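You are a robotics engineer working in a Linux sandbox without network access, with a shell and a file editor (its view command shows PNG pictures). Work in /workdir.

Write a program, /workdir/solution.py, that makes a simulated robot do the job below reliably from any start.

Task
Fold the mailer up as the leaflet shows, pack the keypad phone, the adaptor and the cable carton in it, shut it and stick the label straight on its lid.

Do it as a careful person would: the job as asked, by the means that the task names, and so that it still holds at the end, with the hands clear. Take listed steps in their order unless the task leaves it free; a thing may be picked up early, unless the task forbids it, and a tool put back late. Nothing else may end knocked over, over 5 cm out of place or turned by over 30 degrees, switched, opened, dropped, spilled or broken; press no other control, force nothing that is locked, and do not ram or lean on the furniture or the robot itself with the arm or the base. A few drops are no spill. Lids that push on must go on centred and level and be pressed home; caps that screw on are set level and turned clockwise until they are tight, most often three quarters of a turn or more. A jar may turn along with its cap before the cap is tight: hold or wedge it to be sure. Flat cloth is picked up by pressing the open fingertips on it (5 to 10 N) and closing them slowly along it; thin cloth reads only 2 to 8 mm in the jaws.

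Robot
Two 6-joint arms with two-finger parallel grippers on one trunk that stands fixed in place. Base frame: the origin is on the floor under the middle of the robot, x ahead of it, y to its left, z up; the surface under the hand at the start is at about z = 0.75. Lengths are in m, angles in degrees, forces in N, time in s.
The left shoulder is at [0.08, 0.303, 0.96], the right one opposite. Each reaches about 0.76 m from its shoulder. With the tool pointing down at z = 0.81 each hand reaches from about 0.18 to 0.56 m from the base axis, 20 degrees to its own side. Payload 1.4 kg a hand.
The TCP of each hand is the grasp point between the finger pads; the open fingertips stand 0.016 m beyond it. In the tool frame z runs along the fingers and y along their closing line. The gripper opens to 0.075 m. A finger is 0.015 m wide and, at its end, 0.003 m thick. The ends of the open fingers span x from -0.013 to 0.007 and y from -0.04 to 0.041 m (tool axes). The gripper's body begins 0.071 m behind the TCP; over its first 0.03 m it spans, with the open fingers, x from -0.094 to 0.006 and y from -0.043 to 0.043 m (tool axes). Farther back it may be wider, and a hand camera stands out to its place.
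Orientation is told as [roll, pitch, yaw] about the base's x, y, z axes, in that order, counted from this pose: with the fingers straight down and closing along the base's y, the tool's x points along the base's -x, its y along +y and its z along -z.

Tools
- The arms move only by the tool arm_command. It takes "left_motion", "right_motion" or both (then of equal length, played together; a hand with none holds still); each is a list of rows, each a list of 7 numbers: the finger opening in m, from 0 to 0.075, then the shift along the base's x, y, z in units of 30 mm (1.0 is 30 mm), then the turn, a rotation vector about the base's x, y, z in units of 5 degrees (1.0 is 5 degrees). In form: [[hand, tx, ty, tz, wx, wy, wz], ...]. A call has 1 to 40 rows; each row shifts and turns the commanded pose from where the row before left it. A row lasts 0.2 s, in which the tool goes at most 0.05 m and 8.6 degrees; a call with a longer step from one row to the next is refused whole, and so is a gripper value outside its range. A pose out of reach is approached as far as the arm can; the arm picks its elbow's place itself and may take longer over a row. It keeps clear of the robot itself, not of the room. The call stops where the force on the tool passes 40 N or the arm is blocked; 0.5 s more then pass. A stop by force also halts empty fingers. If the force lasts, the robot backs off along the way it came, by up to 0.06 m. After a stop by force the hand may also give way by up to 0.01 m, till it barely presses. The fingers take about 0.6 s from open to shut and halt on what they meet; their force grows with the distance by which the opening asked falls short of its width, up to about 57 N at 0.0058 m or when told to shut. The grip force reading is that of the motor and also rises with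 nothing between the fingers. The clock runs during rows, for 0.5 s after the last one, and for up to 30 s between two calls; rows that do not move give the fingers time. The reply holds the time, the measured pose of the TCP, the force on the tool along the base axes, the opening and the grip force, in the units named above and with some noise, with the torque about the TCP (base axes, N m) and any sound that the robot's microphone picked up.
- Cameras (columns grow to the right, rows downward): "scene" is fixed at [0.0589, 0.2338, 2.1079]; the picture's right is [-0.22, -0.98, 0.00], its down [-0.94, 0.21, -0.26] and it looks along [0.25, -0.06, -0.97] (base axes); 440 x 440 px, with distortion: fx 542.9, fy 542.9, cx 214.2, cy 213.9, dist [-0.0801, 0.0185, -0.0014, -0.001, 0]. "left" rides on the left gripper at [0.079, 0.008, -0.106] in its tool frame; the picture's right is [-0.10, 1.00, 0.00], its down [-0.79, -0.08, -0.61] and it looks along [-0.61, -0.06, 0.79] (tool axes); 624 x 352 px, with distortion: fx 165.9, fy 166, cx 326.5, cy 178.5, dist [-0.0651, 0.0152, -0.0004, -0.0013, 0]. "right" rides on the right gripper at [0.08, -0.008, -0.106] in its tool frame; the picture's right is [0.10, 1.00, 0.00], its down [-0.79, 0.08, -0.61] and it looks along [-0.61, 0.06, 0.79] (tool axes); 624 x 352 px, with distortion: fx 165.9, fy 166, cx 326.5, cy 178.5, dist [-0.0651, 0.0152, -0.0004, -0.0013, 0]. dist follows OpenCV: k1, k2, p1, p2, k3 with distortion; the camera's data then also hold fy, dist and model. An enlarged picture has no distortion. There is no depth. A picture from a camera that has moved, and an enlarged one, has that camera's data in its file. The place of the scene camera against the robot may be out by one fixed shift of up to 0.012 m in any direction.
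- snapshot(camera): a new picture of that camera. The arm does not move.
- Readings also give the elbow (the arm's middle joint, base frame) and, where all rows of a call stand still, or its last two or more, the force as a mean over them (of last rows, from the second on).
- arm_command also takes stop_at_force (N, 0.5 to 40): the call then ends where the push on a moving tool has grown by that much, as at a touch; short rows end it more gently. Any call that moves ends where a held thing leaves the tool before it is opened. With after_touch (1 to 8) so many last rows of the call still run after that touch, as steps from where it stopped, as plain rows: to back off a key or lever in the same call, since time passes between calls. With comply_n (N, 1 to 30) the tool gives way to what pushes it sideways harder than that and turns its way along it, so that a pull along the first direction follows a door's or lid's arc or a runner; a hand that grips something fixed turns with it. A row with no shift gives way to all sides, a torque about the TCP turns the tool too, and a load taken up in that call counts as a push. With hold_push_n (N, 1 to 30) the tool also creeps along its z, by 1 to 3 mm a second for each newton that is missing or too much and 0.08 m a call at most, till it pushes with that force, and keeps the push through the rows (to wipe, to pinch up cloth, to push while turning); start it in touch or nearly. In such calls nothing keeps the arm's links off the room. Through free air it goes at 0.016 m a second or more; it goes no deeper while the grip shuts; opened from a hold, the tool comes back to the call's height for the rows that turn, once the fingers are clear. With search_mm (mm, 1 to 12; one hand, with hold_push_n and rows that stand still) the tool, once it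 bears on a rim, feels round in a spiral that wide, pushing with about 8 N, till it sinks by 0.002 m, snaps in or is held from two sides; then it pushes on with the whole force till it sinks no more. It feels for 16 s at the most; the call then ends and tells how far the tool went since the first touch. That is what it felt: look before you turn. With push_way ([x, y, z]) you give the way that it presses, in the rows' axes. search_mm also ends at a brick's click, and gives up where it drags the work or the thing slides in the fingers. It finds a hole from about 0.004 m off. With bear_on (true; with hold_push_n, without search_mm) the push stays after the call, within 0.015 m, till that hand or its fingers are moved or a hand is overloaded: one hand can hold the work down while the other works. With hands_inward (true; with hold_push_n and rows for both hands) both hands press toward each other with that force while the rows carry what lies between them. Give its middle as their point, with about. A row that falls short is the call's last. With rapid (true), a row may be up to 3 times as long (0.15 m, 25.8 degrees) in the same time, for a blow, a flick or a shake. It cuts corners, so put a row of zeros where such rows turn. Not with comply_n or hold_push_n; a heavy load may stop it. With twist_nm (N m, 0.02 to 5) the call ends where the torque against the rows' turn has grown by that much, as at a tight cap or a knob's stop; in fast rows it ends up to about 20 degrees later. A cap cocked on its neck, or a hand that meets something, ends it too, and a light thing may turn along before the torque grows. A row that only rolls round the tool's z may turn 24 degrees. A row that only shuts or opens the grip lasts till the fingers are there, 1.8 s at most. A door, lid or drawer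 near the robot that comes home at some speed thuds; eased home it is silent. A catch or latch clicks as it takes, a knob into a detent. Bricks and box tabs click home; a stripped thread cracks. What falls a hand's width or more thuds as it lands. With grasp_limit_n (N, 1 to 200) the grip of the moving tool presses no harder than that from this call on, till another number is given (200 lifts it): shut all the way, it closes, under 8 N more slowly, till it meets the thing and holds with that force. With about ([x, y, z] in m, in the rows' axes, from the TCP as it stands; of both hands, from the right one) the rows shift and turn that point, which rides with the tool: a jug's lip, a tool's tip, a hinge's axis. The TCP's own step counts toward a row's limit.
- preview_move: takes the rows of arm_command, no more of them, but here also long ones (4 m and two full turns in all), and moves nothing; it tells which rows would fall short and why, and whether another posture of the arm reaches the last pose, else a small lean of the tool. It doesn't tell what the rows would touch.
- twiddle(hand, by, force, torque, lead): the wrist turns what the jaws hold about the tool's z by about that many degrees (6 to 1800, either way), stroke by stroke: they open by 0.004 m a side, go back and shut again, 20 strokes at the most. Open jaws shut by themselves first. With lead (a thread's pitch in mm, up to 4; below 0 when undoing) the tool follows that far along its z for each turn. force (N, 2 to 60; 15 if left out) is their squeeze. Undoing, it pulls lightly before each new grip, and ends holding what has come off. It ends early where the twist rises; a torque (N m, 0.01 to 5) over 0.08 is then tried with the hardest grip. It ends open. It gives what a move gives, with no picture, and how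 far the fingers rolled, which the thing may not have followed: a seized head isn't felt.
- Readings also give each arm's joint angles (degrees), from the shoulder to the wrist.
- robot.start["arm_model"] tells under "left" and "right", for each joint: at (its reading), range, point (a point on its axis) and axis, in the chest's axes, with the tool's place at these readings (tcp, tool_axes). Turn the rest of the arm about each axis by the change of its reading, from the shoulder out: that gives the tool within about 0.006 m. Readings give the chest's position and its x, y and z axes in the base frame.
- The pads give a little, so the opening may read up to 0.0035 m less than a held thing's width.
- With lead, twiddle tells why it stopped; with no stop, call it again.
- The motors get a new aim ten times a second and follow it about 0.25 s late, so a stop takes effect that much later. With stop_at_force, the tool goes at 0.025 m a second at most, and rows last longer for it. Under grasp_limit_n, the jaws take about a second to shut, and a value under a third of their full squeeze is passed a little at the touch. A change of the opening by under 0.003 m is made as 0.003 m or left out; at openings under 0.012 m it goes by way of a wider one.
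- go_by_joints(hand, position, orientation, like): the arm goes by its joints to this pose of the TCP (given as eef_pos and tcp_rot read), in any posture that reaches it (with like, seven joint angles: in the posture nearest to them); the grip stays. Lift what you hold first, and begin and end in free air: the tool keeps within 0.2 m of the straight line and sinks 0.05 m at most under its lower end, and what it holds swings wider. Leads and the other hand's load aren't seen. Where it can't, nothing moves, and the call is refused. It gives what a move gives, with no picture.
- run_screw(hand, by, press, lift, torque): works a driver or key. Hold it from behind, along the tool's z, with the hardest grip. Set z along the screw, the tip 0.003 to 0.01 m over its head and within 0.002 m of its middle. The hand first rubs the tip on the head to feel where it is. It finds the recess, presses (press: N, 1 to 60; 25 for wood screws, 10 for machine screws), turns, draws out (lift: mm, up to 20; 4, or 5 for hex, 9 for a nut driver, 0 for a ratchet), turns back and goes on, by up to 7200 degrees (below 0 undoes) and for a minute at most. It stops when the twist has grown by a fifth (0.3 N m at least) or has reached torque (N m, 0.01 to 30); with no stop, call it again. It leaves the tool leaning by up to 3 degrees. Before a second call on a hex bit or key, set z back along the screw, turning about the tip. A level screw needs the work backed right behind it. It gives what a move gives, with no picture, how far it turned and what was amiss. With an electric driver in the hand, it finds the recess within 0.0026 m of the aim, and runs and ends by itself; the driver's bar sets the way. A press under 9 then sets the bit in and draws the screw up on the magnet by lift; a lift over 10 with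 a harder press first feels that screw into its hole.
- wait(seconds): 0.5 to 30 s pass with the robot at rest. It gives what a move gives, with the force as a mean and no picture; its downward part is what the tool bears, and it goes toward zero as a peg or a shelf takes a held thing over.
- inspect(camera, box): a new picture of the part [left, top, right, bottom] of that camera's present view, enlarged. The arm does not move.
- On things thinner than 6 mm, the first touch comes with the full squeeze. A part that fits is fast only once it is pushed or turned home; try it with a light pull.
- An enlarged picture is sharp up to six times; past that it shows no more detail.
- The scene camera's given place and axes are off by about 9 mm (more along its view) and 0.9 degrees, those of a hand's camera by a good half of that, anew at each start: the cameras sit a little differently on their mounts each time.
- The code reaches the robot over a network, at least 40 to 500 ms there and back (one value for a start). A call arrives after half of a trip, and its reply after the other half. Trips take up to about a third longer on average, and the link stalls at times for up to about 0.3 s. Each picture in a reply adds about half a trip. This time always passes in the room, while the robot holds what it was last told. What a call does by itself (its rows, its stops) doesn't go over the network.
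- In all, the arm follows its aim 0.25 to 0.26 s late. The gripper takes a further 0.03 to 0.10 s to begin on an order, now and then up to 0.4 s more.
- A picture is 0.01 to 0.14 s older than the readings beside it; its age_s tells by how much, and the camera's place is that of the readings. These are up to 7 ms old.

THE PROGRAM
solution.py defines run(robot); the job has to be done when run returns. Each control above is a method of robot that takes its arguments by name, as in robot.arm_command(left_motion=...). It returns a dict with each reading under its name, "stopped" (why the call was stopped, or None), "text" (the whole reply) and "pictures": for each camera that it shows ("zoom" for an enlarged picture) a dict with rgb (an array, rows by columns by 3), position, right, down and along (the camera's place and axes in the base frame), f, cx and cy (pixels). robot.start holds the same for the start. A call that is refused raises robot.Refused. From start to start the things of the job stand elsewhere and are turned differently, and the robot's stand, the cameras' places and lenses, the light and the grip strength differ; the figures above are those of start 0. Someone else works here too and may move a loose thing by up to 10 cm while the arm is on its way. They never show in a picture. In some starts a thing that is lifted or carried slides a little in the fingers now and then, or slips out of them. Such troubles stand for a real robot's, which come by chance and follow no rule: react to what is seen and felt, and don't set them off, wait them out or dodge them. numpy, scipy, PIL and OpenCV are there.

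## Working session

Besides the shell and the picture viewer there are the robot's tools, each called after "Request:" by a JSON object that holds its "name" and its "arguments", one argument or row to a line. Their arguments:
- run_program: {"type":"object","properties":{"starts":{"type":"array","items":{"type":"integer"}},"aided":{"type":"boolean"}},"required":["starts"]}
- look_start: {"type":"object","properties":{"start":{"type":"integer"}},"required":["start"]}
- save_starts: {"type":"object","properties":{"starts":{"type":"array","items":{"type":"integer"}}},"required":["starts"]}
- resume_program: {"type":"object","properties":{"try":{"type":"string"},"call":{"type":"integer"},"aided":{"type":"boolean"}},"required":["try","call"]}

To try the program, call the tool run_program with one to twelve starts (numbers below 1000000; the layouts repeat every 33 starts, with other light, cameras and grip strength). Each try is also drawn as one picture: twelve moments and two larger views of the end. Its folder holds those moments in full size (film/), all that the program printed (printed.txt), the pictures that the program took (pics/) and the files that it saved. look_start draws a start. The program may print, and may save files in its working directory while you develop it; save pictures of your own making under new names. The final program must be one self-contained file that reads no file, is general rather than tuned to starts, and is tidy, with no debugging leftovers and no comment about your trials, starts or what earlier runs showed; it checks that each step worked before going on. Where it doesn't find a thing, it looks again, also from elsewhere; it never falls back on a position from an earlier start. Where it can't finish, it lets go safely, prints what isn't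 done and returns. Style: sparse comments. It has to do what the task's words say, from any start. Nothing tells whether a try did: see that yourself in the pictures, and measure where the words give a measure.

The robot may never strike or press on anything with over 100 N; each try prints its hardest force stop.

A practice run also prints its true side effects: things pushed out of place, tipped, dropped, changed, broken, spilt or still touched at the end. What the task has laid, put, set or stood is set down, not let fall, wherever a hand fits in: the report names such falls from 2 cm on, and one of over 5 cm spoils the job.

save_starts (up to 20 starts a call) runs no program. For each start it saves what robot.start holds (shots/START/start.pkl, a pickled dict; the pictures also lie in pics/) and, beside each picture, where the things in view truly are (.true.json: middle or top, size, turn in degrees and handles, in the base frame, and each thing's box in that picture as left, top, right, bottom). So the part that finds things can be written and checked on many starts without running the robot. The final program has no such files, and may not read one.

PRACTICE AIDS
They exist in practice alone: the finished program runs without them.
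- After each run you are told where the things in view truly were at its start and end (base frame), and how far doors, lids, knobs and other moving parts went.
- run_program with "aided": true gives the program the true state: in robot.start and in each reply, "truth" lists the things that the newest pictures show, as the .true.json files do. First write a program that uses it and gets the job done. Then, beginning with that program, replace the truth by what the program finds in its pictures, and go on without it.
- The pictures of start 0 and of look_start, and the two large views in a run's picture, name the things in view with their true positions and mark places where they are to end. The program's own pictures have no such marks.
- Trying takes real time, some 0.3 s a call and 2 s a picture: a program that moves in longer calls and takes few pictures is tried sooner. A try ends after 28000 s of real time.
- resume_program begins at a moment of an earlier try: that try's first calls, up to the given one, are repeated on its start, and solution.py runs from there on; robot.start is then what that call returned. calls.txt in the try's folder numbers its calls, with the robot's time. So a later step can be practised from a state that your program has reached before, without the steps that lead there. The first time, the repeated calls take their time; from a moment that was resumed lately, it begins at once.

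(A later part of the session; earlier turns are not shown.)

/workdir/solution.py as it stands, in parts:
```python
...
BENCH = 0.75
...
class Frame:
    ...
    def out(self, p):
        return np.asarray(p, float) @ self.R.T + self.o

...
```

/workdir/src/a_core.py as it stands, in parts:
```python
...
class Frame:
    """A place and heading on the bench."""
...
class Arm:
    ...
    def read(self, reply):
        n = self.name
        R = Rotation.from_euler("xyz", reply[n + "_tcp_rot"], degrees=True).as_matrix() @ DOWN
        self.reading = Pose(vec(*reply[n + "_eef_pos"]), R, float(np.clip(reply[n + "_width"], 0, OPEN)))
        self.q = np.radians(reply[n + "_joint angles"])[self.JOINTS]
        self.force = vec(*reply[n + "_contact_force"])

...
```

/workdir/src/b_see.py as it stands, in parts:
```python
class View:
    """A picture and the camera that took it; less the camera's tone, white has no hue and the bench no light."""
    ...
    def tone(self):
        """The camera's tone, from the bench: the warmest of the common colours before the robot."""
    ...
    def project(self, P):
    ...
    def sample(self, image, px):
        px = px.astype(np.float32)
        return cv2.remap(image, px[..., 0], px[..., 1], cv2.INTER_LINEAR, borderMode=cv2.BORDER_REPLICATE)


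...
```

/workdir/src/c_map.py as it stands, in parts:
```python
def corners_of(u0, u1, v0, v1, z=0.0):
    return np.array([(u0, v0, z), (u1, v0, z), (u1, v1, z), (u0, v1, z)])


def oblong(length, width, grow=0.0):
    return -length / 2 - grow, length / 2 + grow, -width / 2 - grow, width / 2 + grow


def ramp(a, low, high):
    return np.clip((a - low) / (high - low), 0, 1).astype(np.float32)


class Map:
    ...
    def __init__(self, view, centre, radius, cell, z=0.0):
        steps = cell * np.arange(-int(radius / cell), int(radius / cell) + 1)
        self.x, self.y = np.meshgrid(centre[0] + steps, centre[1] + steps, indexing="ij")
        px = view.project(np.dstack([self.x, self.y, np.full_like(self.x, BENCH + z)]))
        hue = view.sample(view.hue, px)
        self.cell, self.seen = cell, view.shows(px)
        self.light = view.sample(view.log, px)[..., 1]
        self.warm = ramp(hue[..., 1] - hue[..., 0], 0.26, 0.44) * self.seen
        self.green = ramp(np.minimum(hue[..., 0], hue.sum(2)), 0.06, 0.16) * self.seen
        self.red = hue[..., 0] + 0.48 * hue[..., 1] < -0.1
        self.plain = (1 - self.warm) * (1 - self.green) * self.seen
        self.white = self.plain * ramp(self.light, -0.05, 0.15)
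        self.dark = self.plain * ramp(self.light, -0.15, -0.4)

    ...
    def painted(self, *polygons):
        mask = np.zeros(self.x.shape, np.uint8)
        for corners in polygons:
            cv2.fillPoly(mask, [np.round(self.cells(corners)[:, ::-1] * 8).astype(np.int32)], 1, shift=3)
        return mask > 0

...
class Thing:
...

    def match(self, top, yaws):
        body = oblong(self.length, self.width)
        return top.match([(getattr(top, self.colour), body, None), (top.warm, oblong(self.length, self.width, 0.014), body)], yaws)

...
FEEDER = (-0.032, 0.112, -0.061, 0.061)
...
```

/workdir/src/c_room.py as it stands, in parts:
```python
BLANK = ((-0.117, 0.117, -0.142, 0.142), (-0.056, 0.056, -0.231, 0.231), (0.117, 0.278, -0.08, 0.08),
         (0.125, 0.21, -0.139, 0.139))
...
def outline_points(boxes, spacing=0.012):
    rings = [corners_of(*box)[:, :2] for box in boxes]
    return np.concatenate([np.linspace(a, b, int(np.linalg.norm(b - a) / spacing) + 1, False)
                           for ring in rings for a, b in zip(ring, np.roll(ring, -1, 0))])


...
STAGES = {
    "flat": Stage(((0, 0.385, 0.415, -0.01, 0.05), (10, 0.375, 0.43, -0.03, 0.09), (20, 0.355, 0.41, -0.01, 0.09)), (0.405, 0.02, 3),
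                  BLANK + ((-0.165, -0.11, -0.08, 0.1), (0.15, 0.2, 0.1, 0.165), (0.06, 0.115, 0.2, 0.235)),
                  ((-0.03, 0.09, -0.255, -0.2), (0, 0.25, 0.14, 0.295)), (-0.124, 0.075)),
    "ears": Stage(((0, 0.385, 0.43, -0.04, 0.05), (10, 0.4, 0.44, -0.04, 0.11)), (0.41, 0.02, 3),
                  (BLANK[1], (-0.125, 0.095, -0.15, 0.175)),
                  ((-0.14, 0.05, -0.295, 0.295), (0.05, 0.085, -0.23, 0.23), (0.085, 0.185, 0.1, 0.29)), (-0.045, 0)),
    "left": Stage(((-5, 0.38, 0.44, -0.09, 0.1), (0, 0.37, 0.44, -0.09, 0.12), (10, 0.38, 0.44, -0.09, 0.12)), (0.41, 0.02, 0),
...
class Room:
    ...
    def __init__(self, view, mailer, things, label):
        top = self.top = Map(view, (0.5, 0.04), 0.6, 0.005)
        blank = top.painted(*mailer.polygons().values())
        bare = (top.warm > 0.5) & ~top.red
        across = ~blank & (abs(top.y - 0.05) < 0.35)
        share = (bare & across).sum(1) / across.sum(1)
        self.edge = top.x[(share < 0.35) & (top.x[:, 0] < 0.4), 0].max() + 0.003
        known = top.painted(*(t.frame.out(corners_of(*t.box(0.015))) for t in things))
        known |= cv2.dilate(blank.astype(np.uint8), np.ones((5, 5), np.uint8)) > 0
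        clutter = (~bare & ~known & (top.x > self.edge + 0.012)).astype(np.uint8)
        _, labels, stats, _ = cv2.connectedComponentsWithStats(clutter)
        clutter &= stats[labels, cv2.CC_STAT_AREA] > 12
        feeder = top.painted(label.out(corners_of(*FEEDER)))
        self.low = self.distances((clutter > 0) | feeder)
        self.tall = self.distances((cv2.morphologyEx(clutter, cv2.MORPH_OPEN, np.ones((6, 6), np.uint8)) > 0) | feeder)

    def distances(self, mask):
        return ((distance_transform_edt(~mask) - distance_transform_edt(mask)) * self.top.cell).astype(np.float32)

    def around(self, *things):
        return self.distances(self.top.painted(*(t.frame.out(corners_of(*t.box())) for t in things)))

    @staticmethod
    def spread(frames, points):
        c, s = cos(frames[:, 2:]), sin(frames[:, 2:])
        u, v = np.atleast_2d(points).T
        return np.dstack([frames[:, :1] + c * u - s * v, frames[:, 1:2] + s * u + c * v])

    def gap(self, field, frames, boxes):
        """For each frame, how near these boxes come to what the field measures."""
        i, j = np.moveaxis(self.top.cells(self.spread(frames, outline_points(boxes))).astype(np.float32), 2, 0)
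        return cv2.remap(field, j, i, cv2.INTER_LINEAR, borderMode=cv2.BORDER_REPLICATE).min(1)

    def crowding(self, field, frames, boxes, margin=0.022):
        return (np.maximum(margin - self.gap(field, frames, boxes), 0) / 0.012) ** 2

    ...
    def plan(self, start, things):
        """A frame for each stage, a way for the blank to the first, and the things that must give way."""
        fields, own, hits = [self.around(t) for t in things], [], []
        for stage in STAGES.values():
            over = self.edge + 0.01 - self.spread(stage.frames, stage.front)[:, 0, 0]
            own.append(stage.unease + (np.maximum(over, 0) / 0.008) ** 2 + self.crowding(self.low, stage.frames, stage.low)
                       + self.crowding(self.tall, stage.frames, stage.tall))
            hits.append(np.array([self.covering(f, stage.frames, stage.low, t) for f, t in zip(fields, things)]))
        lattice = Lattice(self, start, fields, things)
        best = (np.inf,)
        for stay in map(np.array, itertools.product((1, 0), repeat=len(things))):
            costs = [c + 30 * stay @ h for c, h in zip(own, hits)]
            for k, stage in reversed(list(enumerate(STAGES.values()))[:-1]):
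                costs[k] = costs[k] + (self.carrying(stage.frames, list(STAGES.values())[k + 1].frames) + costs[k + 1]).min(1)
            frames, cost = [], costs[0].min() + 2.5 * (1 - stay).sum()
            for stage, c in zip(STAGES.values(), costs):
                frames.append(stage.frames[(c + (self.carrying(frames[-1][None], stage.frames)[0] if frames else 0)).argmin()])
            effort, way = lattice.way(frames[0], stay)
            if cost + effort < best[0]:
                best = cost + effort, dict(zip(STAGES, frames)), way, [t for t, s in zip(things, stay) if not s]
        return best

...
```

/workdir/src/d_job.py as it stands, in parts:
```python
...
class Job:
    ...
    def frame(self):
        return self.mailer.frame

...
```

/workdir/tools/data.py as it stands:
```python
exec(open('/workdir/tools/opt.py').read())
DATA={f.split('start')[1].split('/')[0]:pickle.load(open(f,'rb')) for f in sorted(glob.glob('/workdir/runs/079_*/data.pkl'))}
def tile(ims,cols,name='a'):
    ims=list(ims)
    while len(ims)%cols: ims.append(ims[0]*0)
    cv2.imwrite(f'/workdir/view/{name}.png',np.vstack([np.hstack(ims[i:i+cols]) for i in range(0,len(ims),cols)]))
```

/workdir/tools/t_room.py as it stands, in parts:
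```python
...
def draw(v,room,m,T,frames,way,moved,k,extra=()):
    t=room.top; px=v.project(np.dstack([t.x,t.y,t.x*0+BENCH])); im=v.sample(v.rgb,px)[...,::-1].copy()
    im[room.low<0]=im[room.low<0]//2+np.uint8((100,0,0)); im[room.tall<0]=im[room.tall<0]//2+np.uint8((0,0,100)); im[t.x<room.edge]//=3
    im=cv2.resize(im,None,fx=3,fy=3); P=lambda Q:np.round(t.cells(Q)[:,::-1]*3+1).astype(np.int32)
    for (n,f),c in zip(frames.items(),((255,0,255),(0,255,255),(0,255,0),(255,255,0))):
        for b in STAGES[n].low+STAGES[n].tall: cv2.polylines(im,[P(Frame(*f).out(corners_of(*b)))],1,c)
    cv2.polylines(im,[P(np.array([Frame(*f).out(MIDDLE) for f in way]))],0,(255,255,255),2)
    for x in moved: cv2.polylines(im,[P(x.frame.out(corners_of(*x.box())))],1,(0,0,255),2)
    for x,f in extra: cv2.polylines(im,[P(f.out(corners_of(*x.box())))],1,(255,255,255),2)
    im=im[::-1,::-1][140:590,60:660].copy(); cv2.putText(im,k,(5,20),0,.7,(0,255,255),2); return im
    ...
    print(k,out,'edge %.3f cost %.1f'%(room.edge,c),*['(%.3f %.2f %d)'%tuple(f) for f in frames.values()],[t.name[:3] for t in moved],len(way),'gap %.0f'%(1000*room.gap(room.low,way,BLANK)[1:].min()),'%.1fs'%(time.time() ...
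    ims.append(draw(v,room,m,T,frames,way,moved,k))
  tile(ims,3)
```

View /workdir/view/a.png

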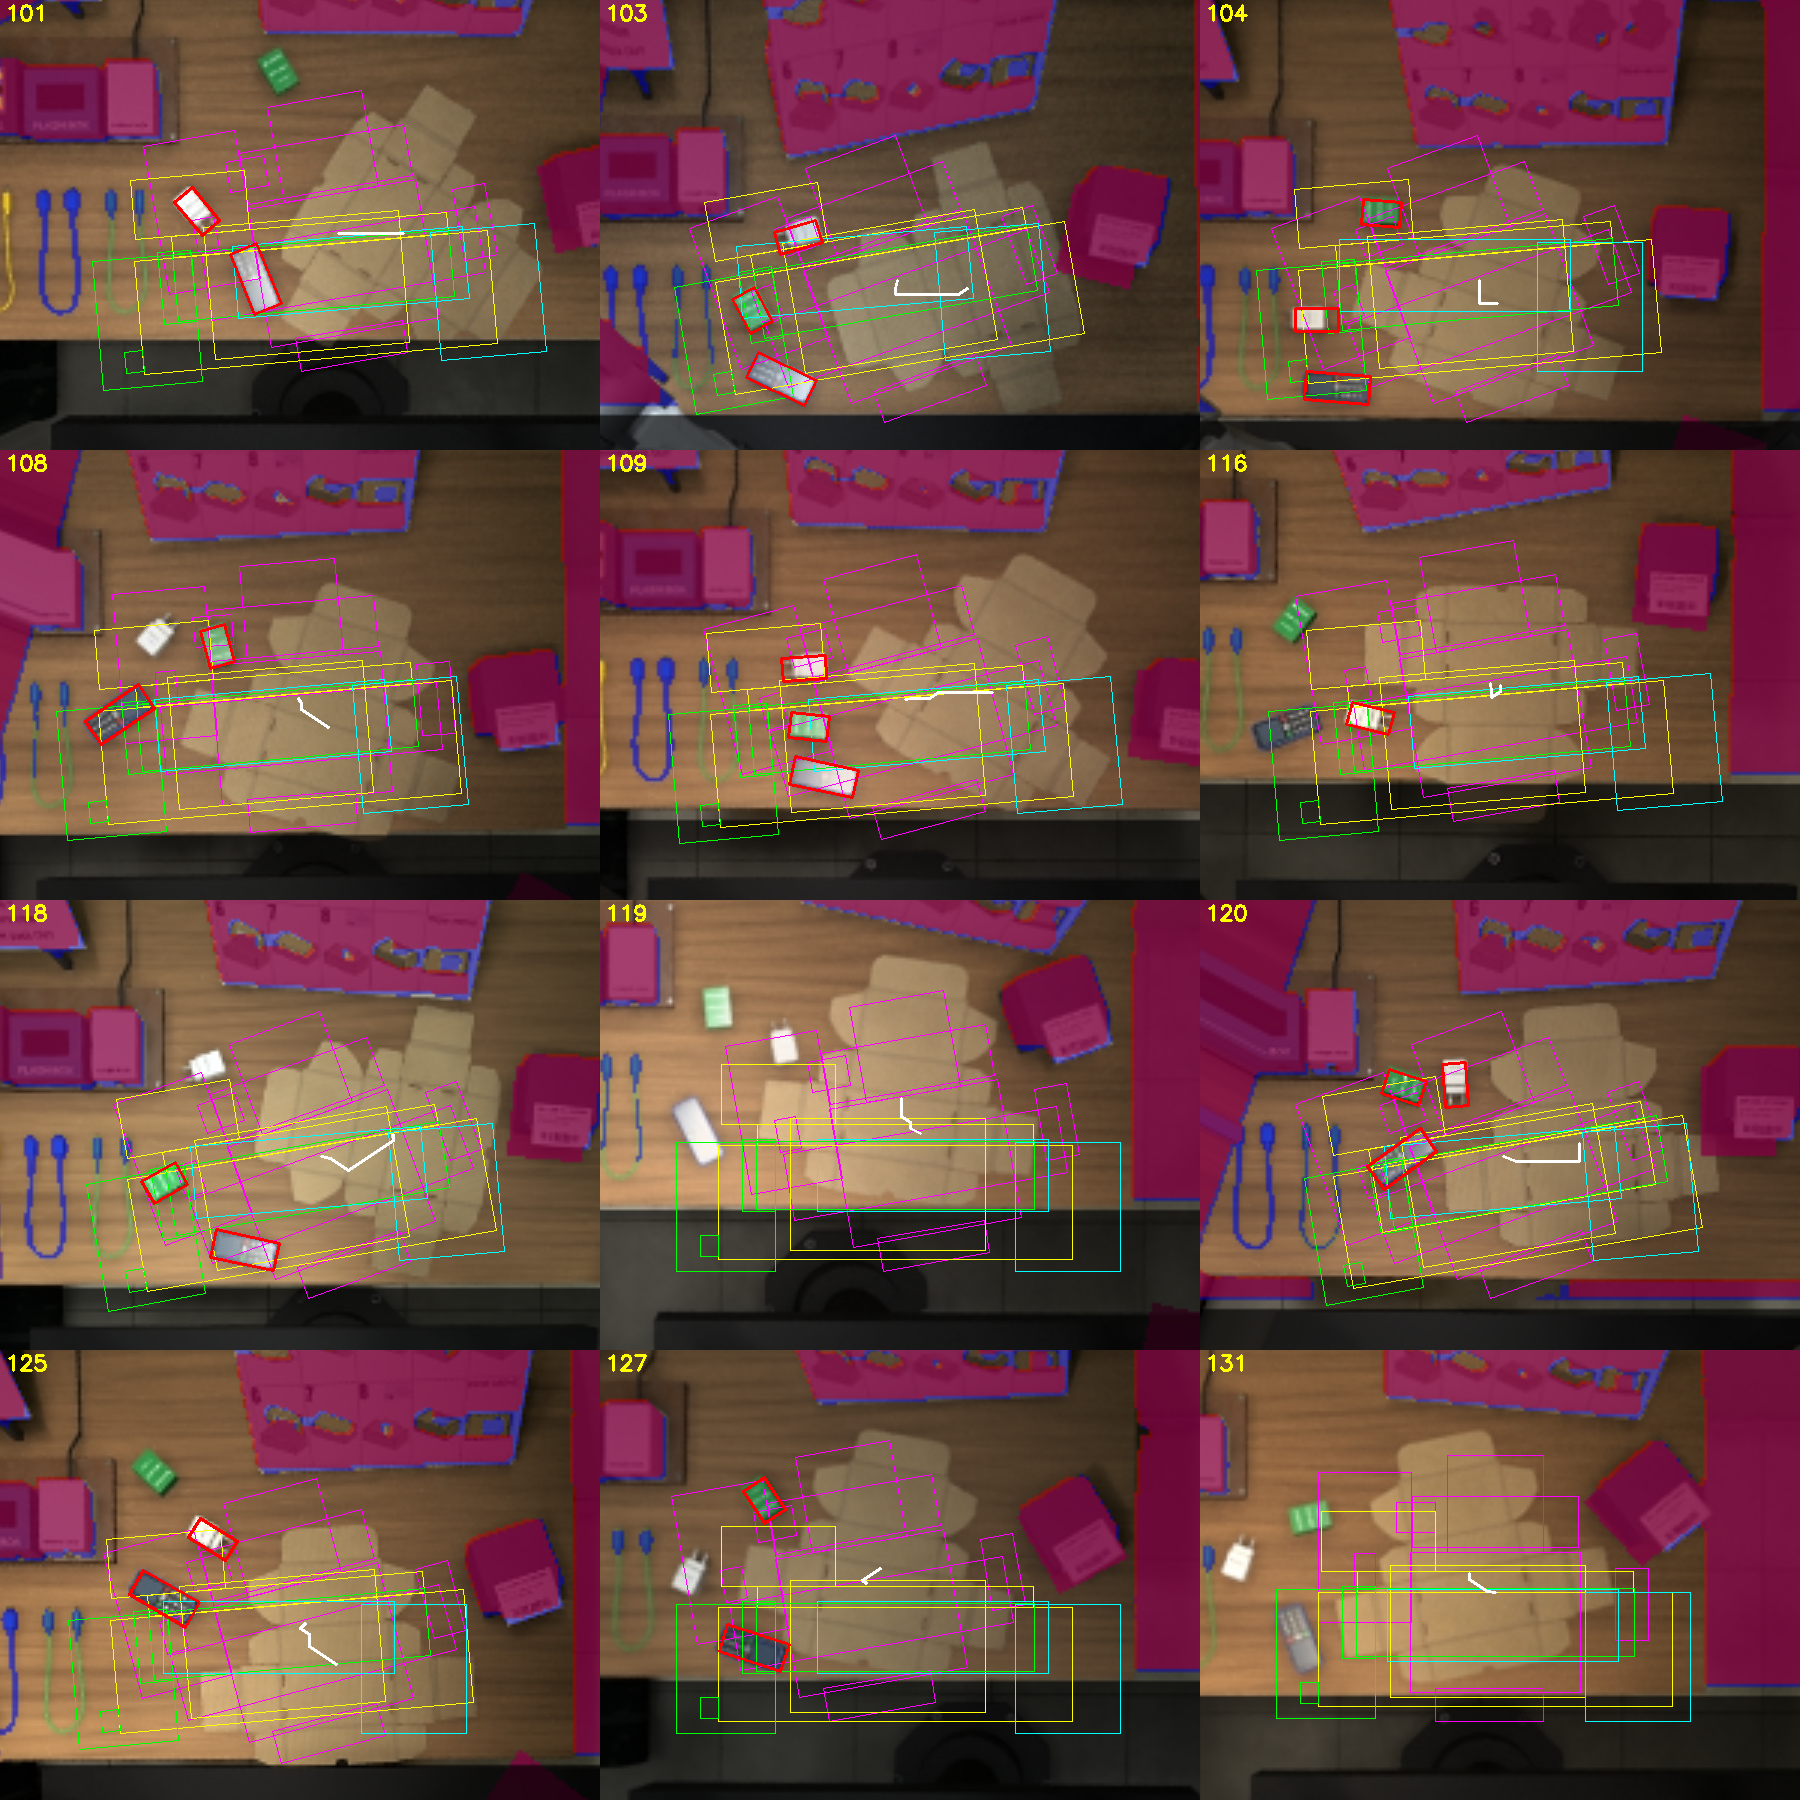

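```bash
cd /workdir/tools && python3 - <<'E'
exec(open('t_room.py').read())
ims=[]
for k in ('101','103','119','120'):
    d=DATA[k]; tone=View(d['start']['pictures']['scene']).tone(); v=View(d['scene']['pic'],tone)
    t=Map(v,(.5,.1),.5,.004); px=v.project(np.dstack([t.x,t.y,t.x*0+BENCH])); h=v.sample(v.hue,px)
    a=h[...,0]+.48*h[...,1]; b=h[...,1]-h[...,0]
    f=lambda x,lo,hi:cv2.applyColorMap((ramp(x,lo,hi)*255).astype(np.uint8),cv2.COLORMAP_JET)[::-1,::-1]
    ims+=[f(a,-.15,.15),f(b,.4,1.0),f(t.light,-1,1)]
tile([cv2.resize(i,(300,300)) for i in ims],6)
E
```

```text
(no output)
```

View /workdir/view/a.png

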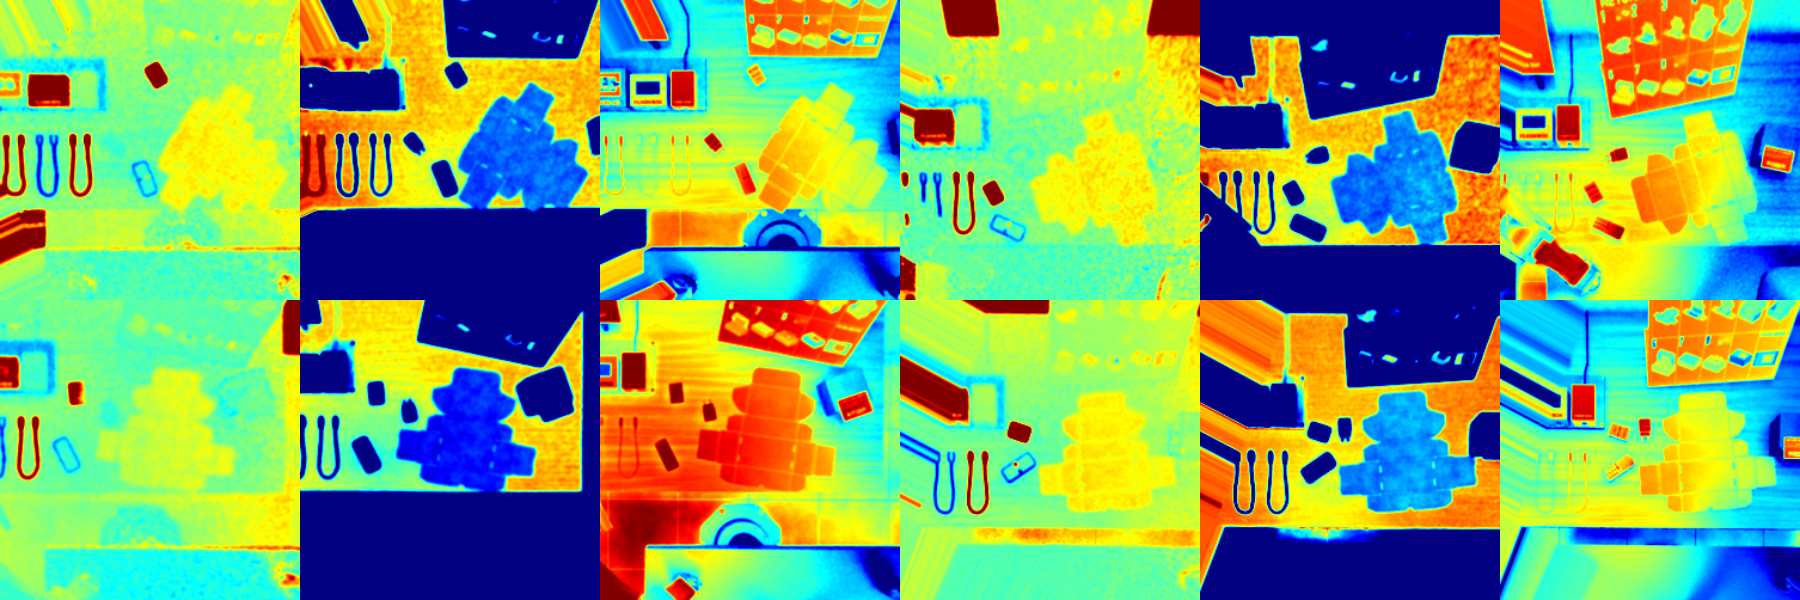

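```bash
cd /workdir && python3 - <<'E'
p='src/c_map.py'; s=open(p).read()
s=s.replace("        self.red = hue[..., 0] + 0.48 * hue[..., 1] < -0.1\n","        self.red = cv2.blur(hue[..., 0] + 0.48 * hue[..., 1], (3, 3)) < -0.035\n        self.wood = (hue[..., 1] - hue[..., 0] > 0.56) & self.seen\n")
open(p,'w').write(s)
p='src/c_room.py'; s=open(p).read()
s=s.replace("        bare = (top.warm > 0.5) & ~top.red\n","")
s=s.replace("(bare & across)","(top.wood & across)")
s=s.replace('''        clutter = (~bare & ~known & (top.x > self.edge + 0.012)).astype(np.uint8)
        _, labels, stats, _ = cv2.connectedComponentsWithStats(clutter)
        clutter &= stats[labels, cv2.CC_STAT_AREA] > 12
        feeder = top.painted(label.out(corners_of(*FEEDER)))
        self.low = self.distances((clutter > 0) | feeder)
        self.tall = self.distances((cv2.morphologyEx(clutter, cv2.MORPH_OPEN, np.ones((6, 6), np.uint8)) > 0) | feeder)
''','''        clutter = (~top.wood & ~known & (top.x > self.edge + 0.012)).astype(np.uint8)
        _, labels, stats, _ = cv2.connectedComponentsWithStats(clutter)
        clutter &= stats[labels, cv2.CC_STAT_AREA] > 12
        feeder = top.painted(label.out(corners_of(*FEEDER)))
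        self.tall = self.distances((cv2.morphologyEx(clutter, cv2.MORPH_OPEN, np.ones((6, 6), np.uint8)) > 0) | feeder)
        plinths = top.red & (self.tall < 0.035) & (self.distances(feeder) > 0.05) & ~known
        self.low = self.distances((clutter > 0) | feeder | plinths)
''')
s=s.replace("(-0.124, 0.075))","(-0.062, 0.09))").replace("(-0.045, 0))","(-0.056, 0.05))").replace("over = self.edge + 0.01 -","over = self.edge -")
s=s.replace('''    @staticmethod
    def carrying(''','''    def needed(self, frames, way):
        """The distance from the part of the bench that this plan needs."""
        rings = [Frame(*f).out(corners_of(*box)) for f in way for box in BLANK]
        rings += [Frame(*f).out(corners_of(*box)) for name, f in frames.items() for box in STAGES[name].low]
        return self.distances(self.top.painted(*rings))

    def spots(self, thing, needed, others):
        """Places for a thing, the best first: clear of the work, with room for the fingers."""
        frames = np.moveaxis(np.mgrid[0.22:0.68:0.01, 0.04:0.5:0.01, -90:90:15], 0, 3).reshape(-1, 3)
        frames = frames[self.gap(np.minimum(needed, self.low), frames, [(0, 0.002, 0, 0.002)]) > 0.02]
        body, fingers = [oblong(thing.length + 2 * thing.pins, thing.width)], [thing.fingers()]
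        near = np.minimum(self.around(*others), self.low)
        over = self.edge + 0.015 - self.spread(frames, outline_points(body))[..., 0].min(1)
        cost = (self.crowding(needed, frames, body, 0.025) + self.crowding(near, frames, body + fingers, 0.018)
                + self.crowding(self.tall, frames, [(-0.13, 0.06, -0.06, 0.06)], 0.01) + (np.maximum(over, 0) / 0.01) ** 2
                + (((frames - (0.45, 0.3, -10)) / (0.3, 0.4, 150)) ** 2).sum(1))
        for other in others:
            cost += self.crowding(self.distances(self.top.painted(other.frame.out(corners_of(*other.fingers())))), frames, body, 0.012)
        return [(cost[k], Frame(*frames[k])) for k in cost.argsort()[:400]]

    @staticmethod
    def carrying(''')
open(p,'w').write(s)
p='src/c_map.py'; s=open(p).read()
s=s.replace('''    def match(self, top, yaws):''','''    def fingers(self):
        return oblong(0.04, self.width + 0.044)

    def match(self, top, yaws):''')
open(p,'w').write(s)
p='tools/t_room.py'; s=open(p).read()
s=s.replace("    ims.append(draw(v,room,m,T,frames,way,moved,k))","""    need=room.needed(frames,way); ex=[]; old=[copy.copy(t) for t in moved]
    for t in moved:
        c,f=room.spots(t,need,[o for o in T if o is not t])[0]; t.frame=f; ex.append((t,f)); print('      ',t.name,'%.1f'%c,f.o[:2],f.yaw)
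    ims.append(draw(v,room,m,T,frames,way,old,k,ex))""").replace("STAGES[n].low+STAGES[n].tall","STAGES[n].low")
open(p,'w').write(s)
E
cd tools && python3 t_room.py | cut -c1-200
```

```text
101 0.86 0.79 0.91 0.92 0.86 L0.96 edge 0.303 cost 5.2 (0.385 -0.03 10) (0.395 0.00 5) (0.405 0.02 0) (0.405 0.02 0) ['key'] 19 gap 29 3.1s
       keypad phone 0.5 [0.63 0.18] -30.0
103 0.90 0.85 0.90 0.91 0.89 L0.96 edge 0.183 cost 41.1 (0.355 0.03 20) (0.405 0.05 0) (0.405 0.03 10) (0.410 0.18 5) ['key', 'ada', 'cab'] 16 gap -9 3.2s
       keypad phone 5.4 [0.45 0.37] 0.0
       adaptor 5.0 [0.45 0.44] 0.0
       cable carton 2.8 [0.29 0.31] -75.0
104 0.89 0.50 0.89 0.94 0.86 L0.81 edge 0.168 cost 46.5 (0.355 0.06 20) (0.405 0.08 5) (0.410 0.06 5) (0.410 0.18 0) ['key', 'ada', 'cab'] 9 gap -24 3.4s
       keypad phone 0.3 [0.61 0.29] 0.0
       adaptor 0.4 [0.36 0.36] 0.0
       cable carton 2.0 [0.45 0.36] 0.0
108 0.92 0.66 0.86 0.90 0.88 L0.89 edge 0.233 cost 8.5 (0.405 0.04 5) (0.395 0.08 5) (0.395 0.08 5) (0.410 0.16 5) ['key', 'cab'] 6 gap 31 3.0s
       keypad phone 0.2 [0.49 0.36] -30.0
       cable carton 0.4 [0.64 0.31] 0.0
109 0.89 0.83 0.91 0.92 0.86 L0.96 edge 0.263 cost 9.4 (0.385 0.00 10) (0.410 0.02 5) (0.410 0.02 5) (0.410 0.06 0) ['key', 'ada', 'cab'] 9 gap 26 3.2s
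       keypad phone 0.5 [0.64 0.19] -30.0
       adaptor 0.2 [0.53 0.26] 15.0
       cable carton 2.6 [0.29 0.4 ] -90.0
116 0.89 0.73 0.89 0.92 0.86 L0.94 edge 0.318 cost 4.7 (0.410 0.03 0) (0.410 0.03 0) (0.410 0.03 0) (0.410 0.06 0) ['ada'] 25 gap 17 2.5s
       adaptor 0.2 [0.49 0.41] -60.0
118 0.88 0.43 0.93 0.92 0.88 L0.96 edge 0.228 cost 8.2 (0.385 -0.01 20) (0.400 0.02 10) (0.400 0.02 10) (0.410 0.09 5) ['key', 'cab'] 10 gap 15 3.4s
       keypad phone 2.8 [0.68 0.21] 60.0
       cable carton 0.1 [0.48 0.27] -45.0
119 0.85 0.84 0.88 0.91 0.67 L0.77 edge 0.358 cost 1.4 (0.415 0.03 0) (0.415 0.03 0) (0.415 0.03 0) (0.415 0.06 0) [] 8 gap 14 2.3s
120 0.95 0.95 0.88 0.91 0.86 L0.96 edge 0.233 cost 12.9 (0.375 0.00 15) (0.405 0.03 10) (0.405 0.03 10) (0.410 0.10 5) ['key', 'ada', 'cab'] 11 gap -7 3.4s
       keypad phone 1.1 [0.67 0.19] 0.0
       adaptor 1.4 [0.52 0.28] 0.0
       cable carton 2.6 [0.26 0.4 ] -90.0
125 0.90 0.82 0.89 0.92 0.86 L0.88 edge 0.183 cost 10.1 (0.355 0.03 20) (0.395 0.06 5) (0.395 0.06 5) (0.405 0.15 0) ['key', 'ada'] 7 gap 21 3.5s
       keypad phone 0.2 [0.54 0.29] -30.0
       adaptor 0.7 [0.65 0.18] -60.0
127 0.88 0.44 0.87 0.89 0.86 L0.77 edge 0.323 cost 4.4 (0.390 0.06 5) (0.390 0.05 0) (0.390 0.05 0) (0.390 0.05 0) ['key'] 8 gap 46 2.7s
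       keypad phone 0.1 [0.39 0.37] 0.0
131 0.94 0.99 0.91 0.90 0.88 L0.94 edge 0.298 cost 1.9 (0.390 0.05 0) (0.390 0.05 0) (0.390 0.05 0) (0.405 0.10 0) [] 7 gap 19 2.8s
```

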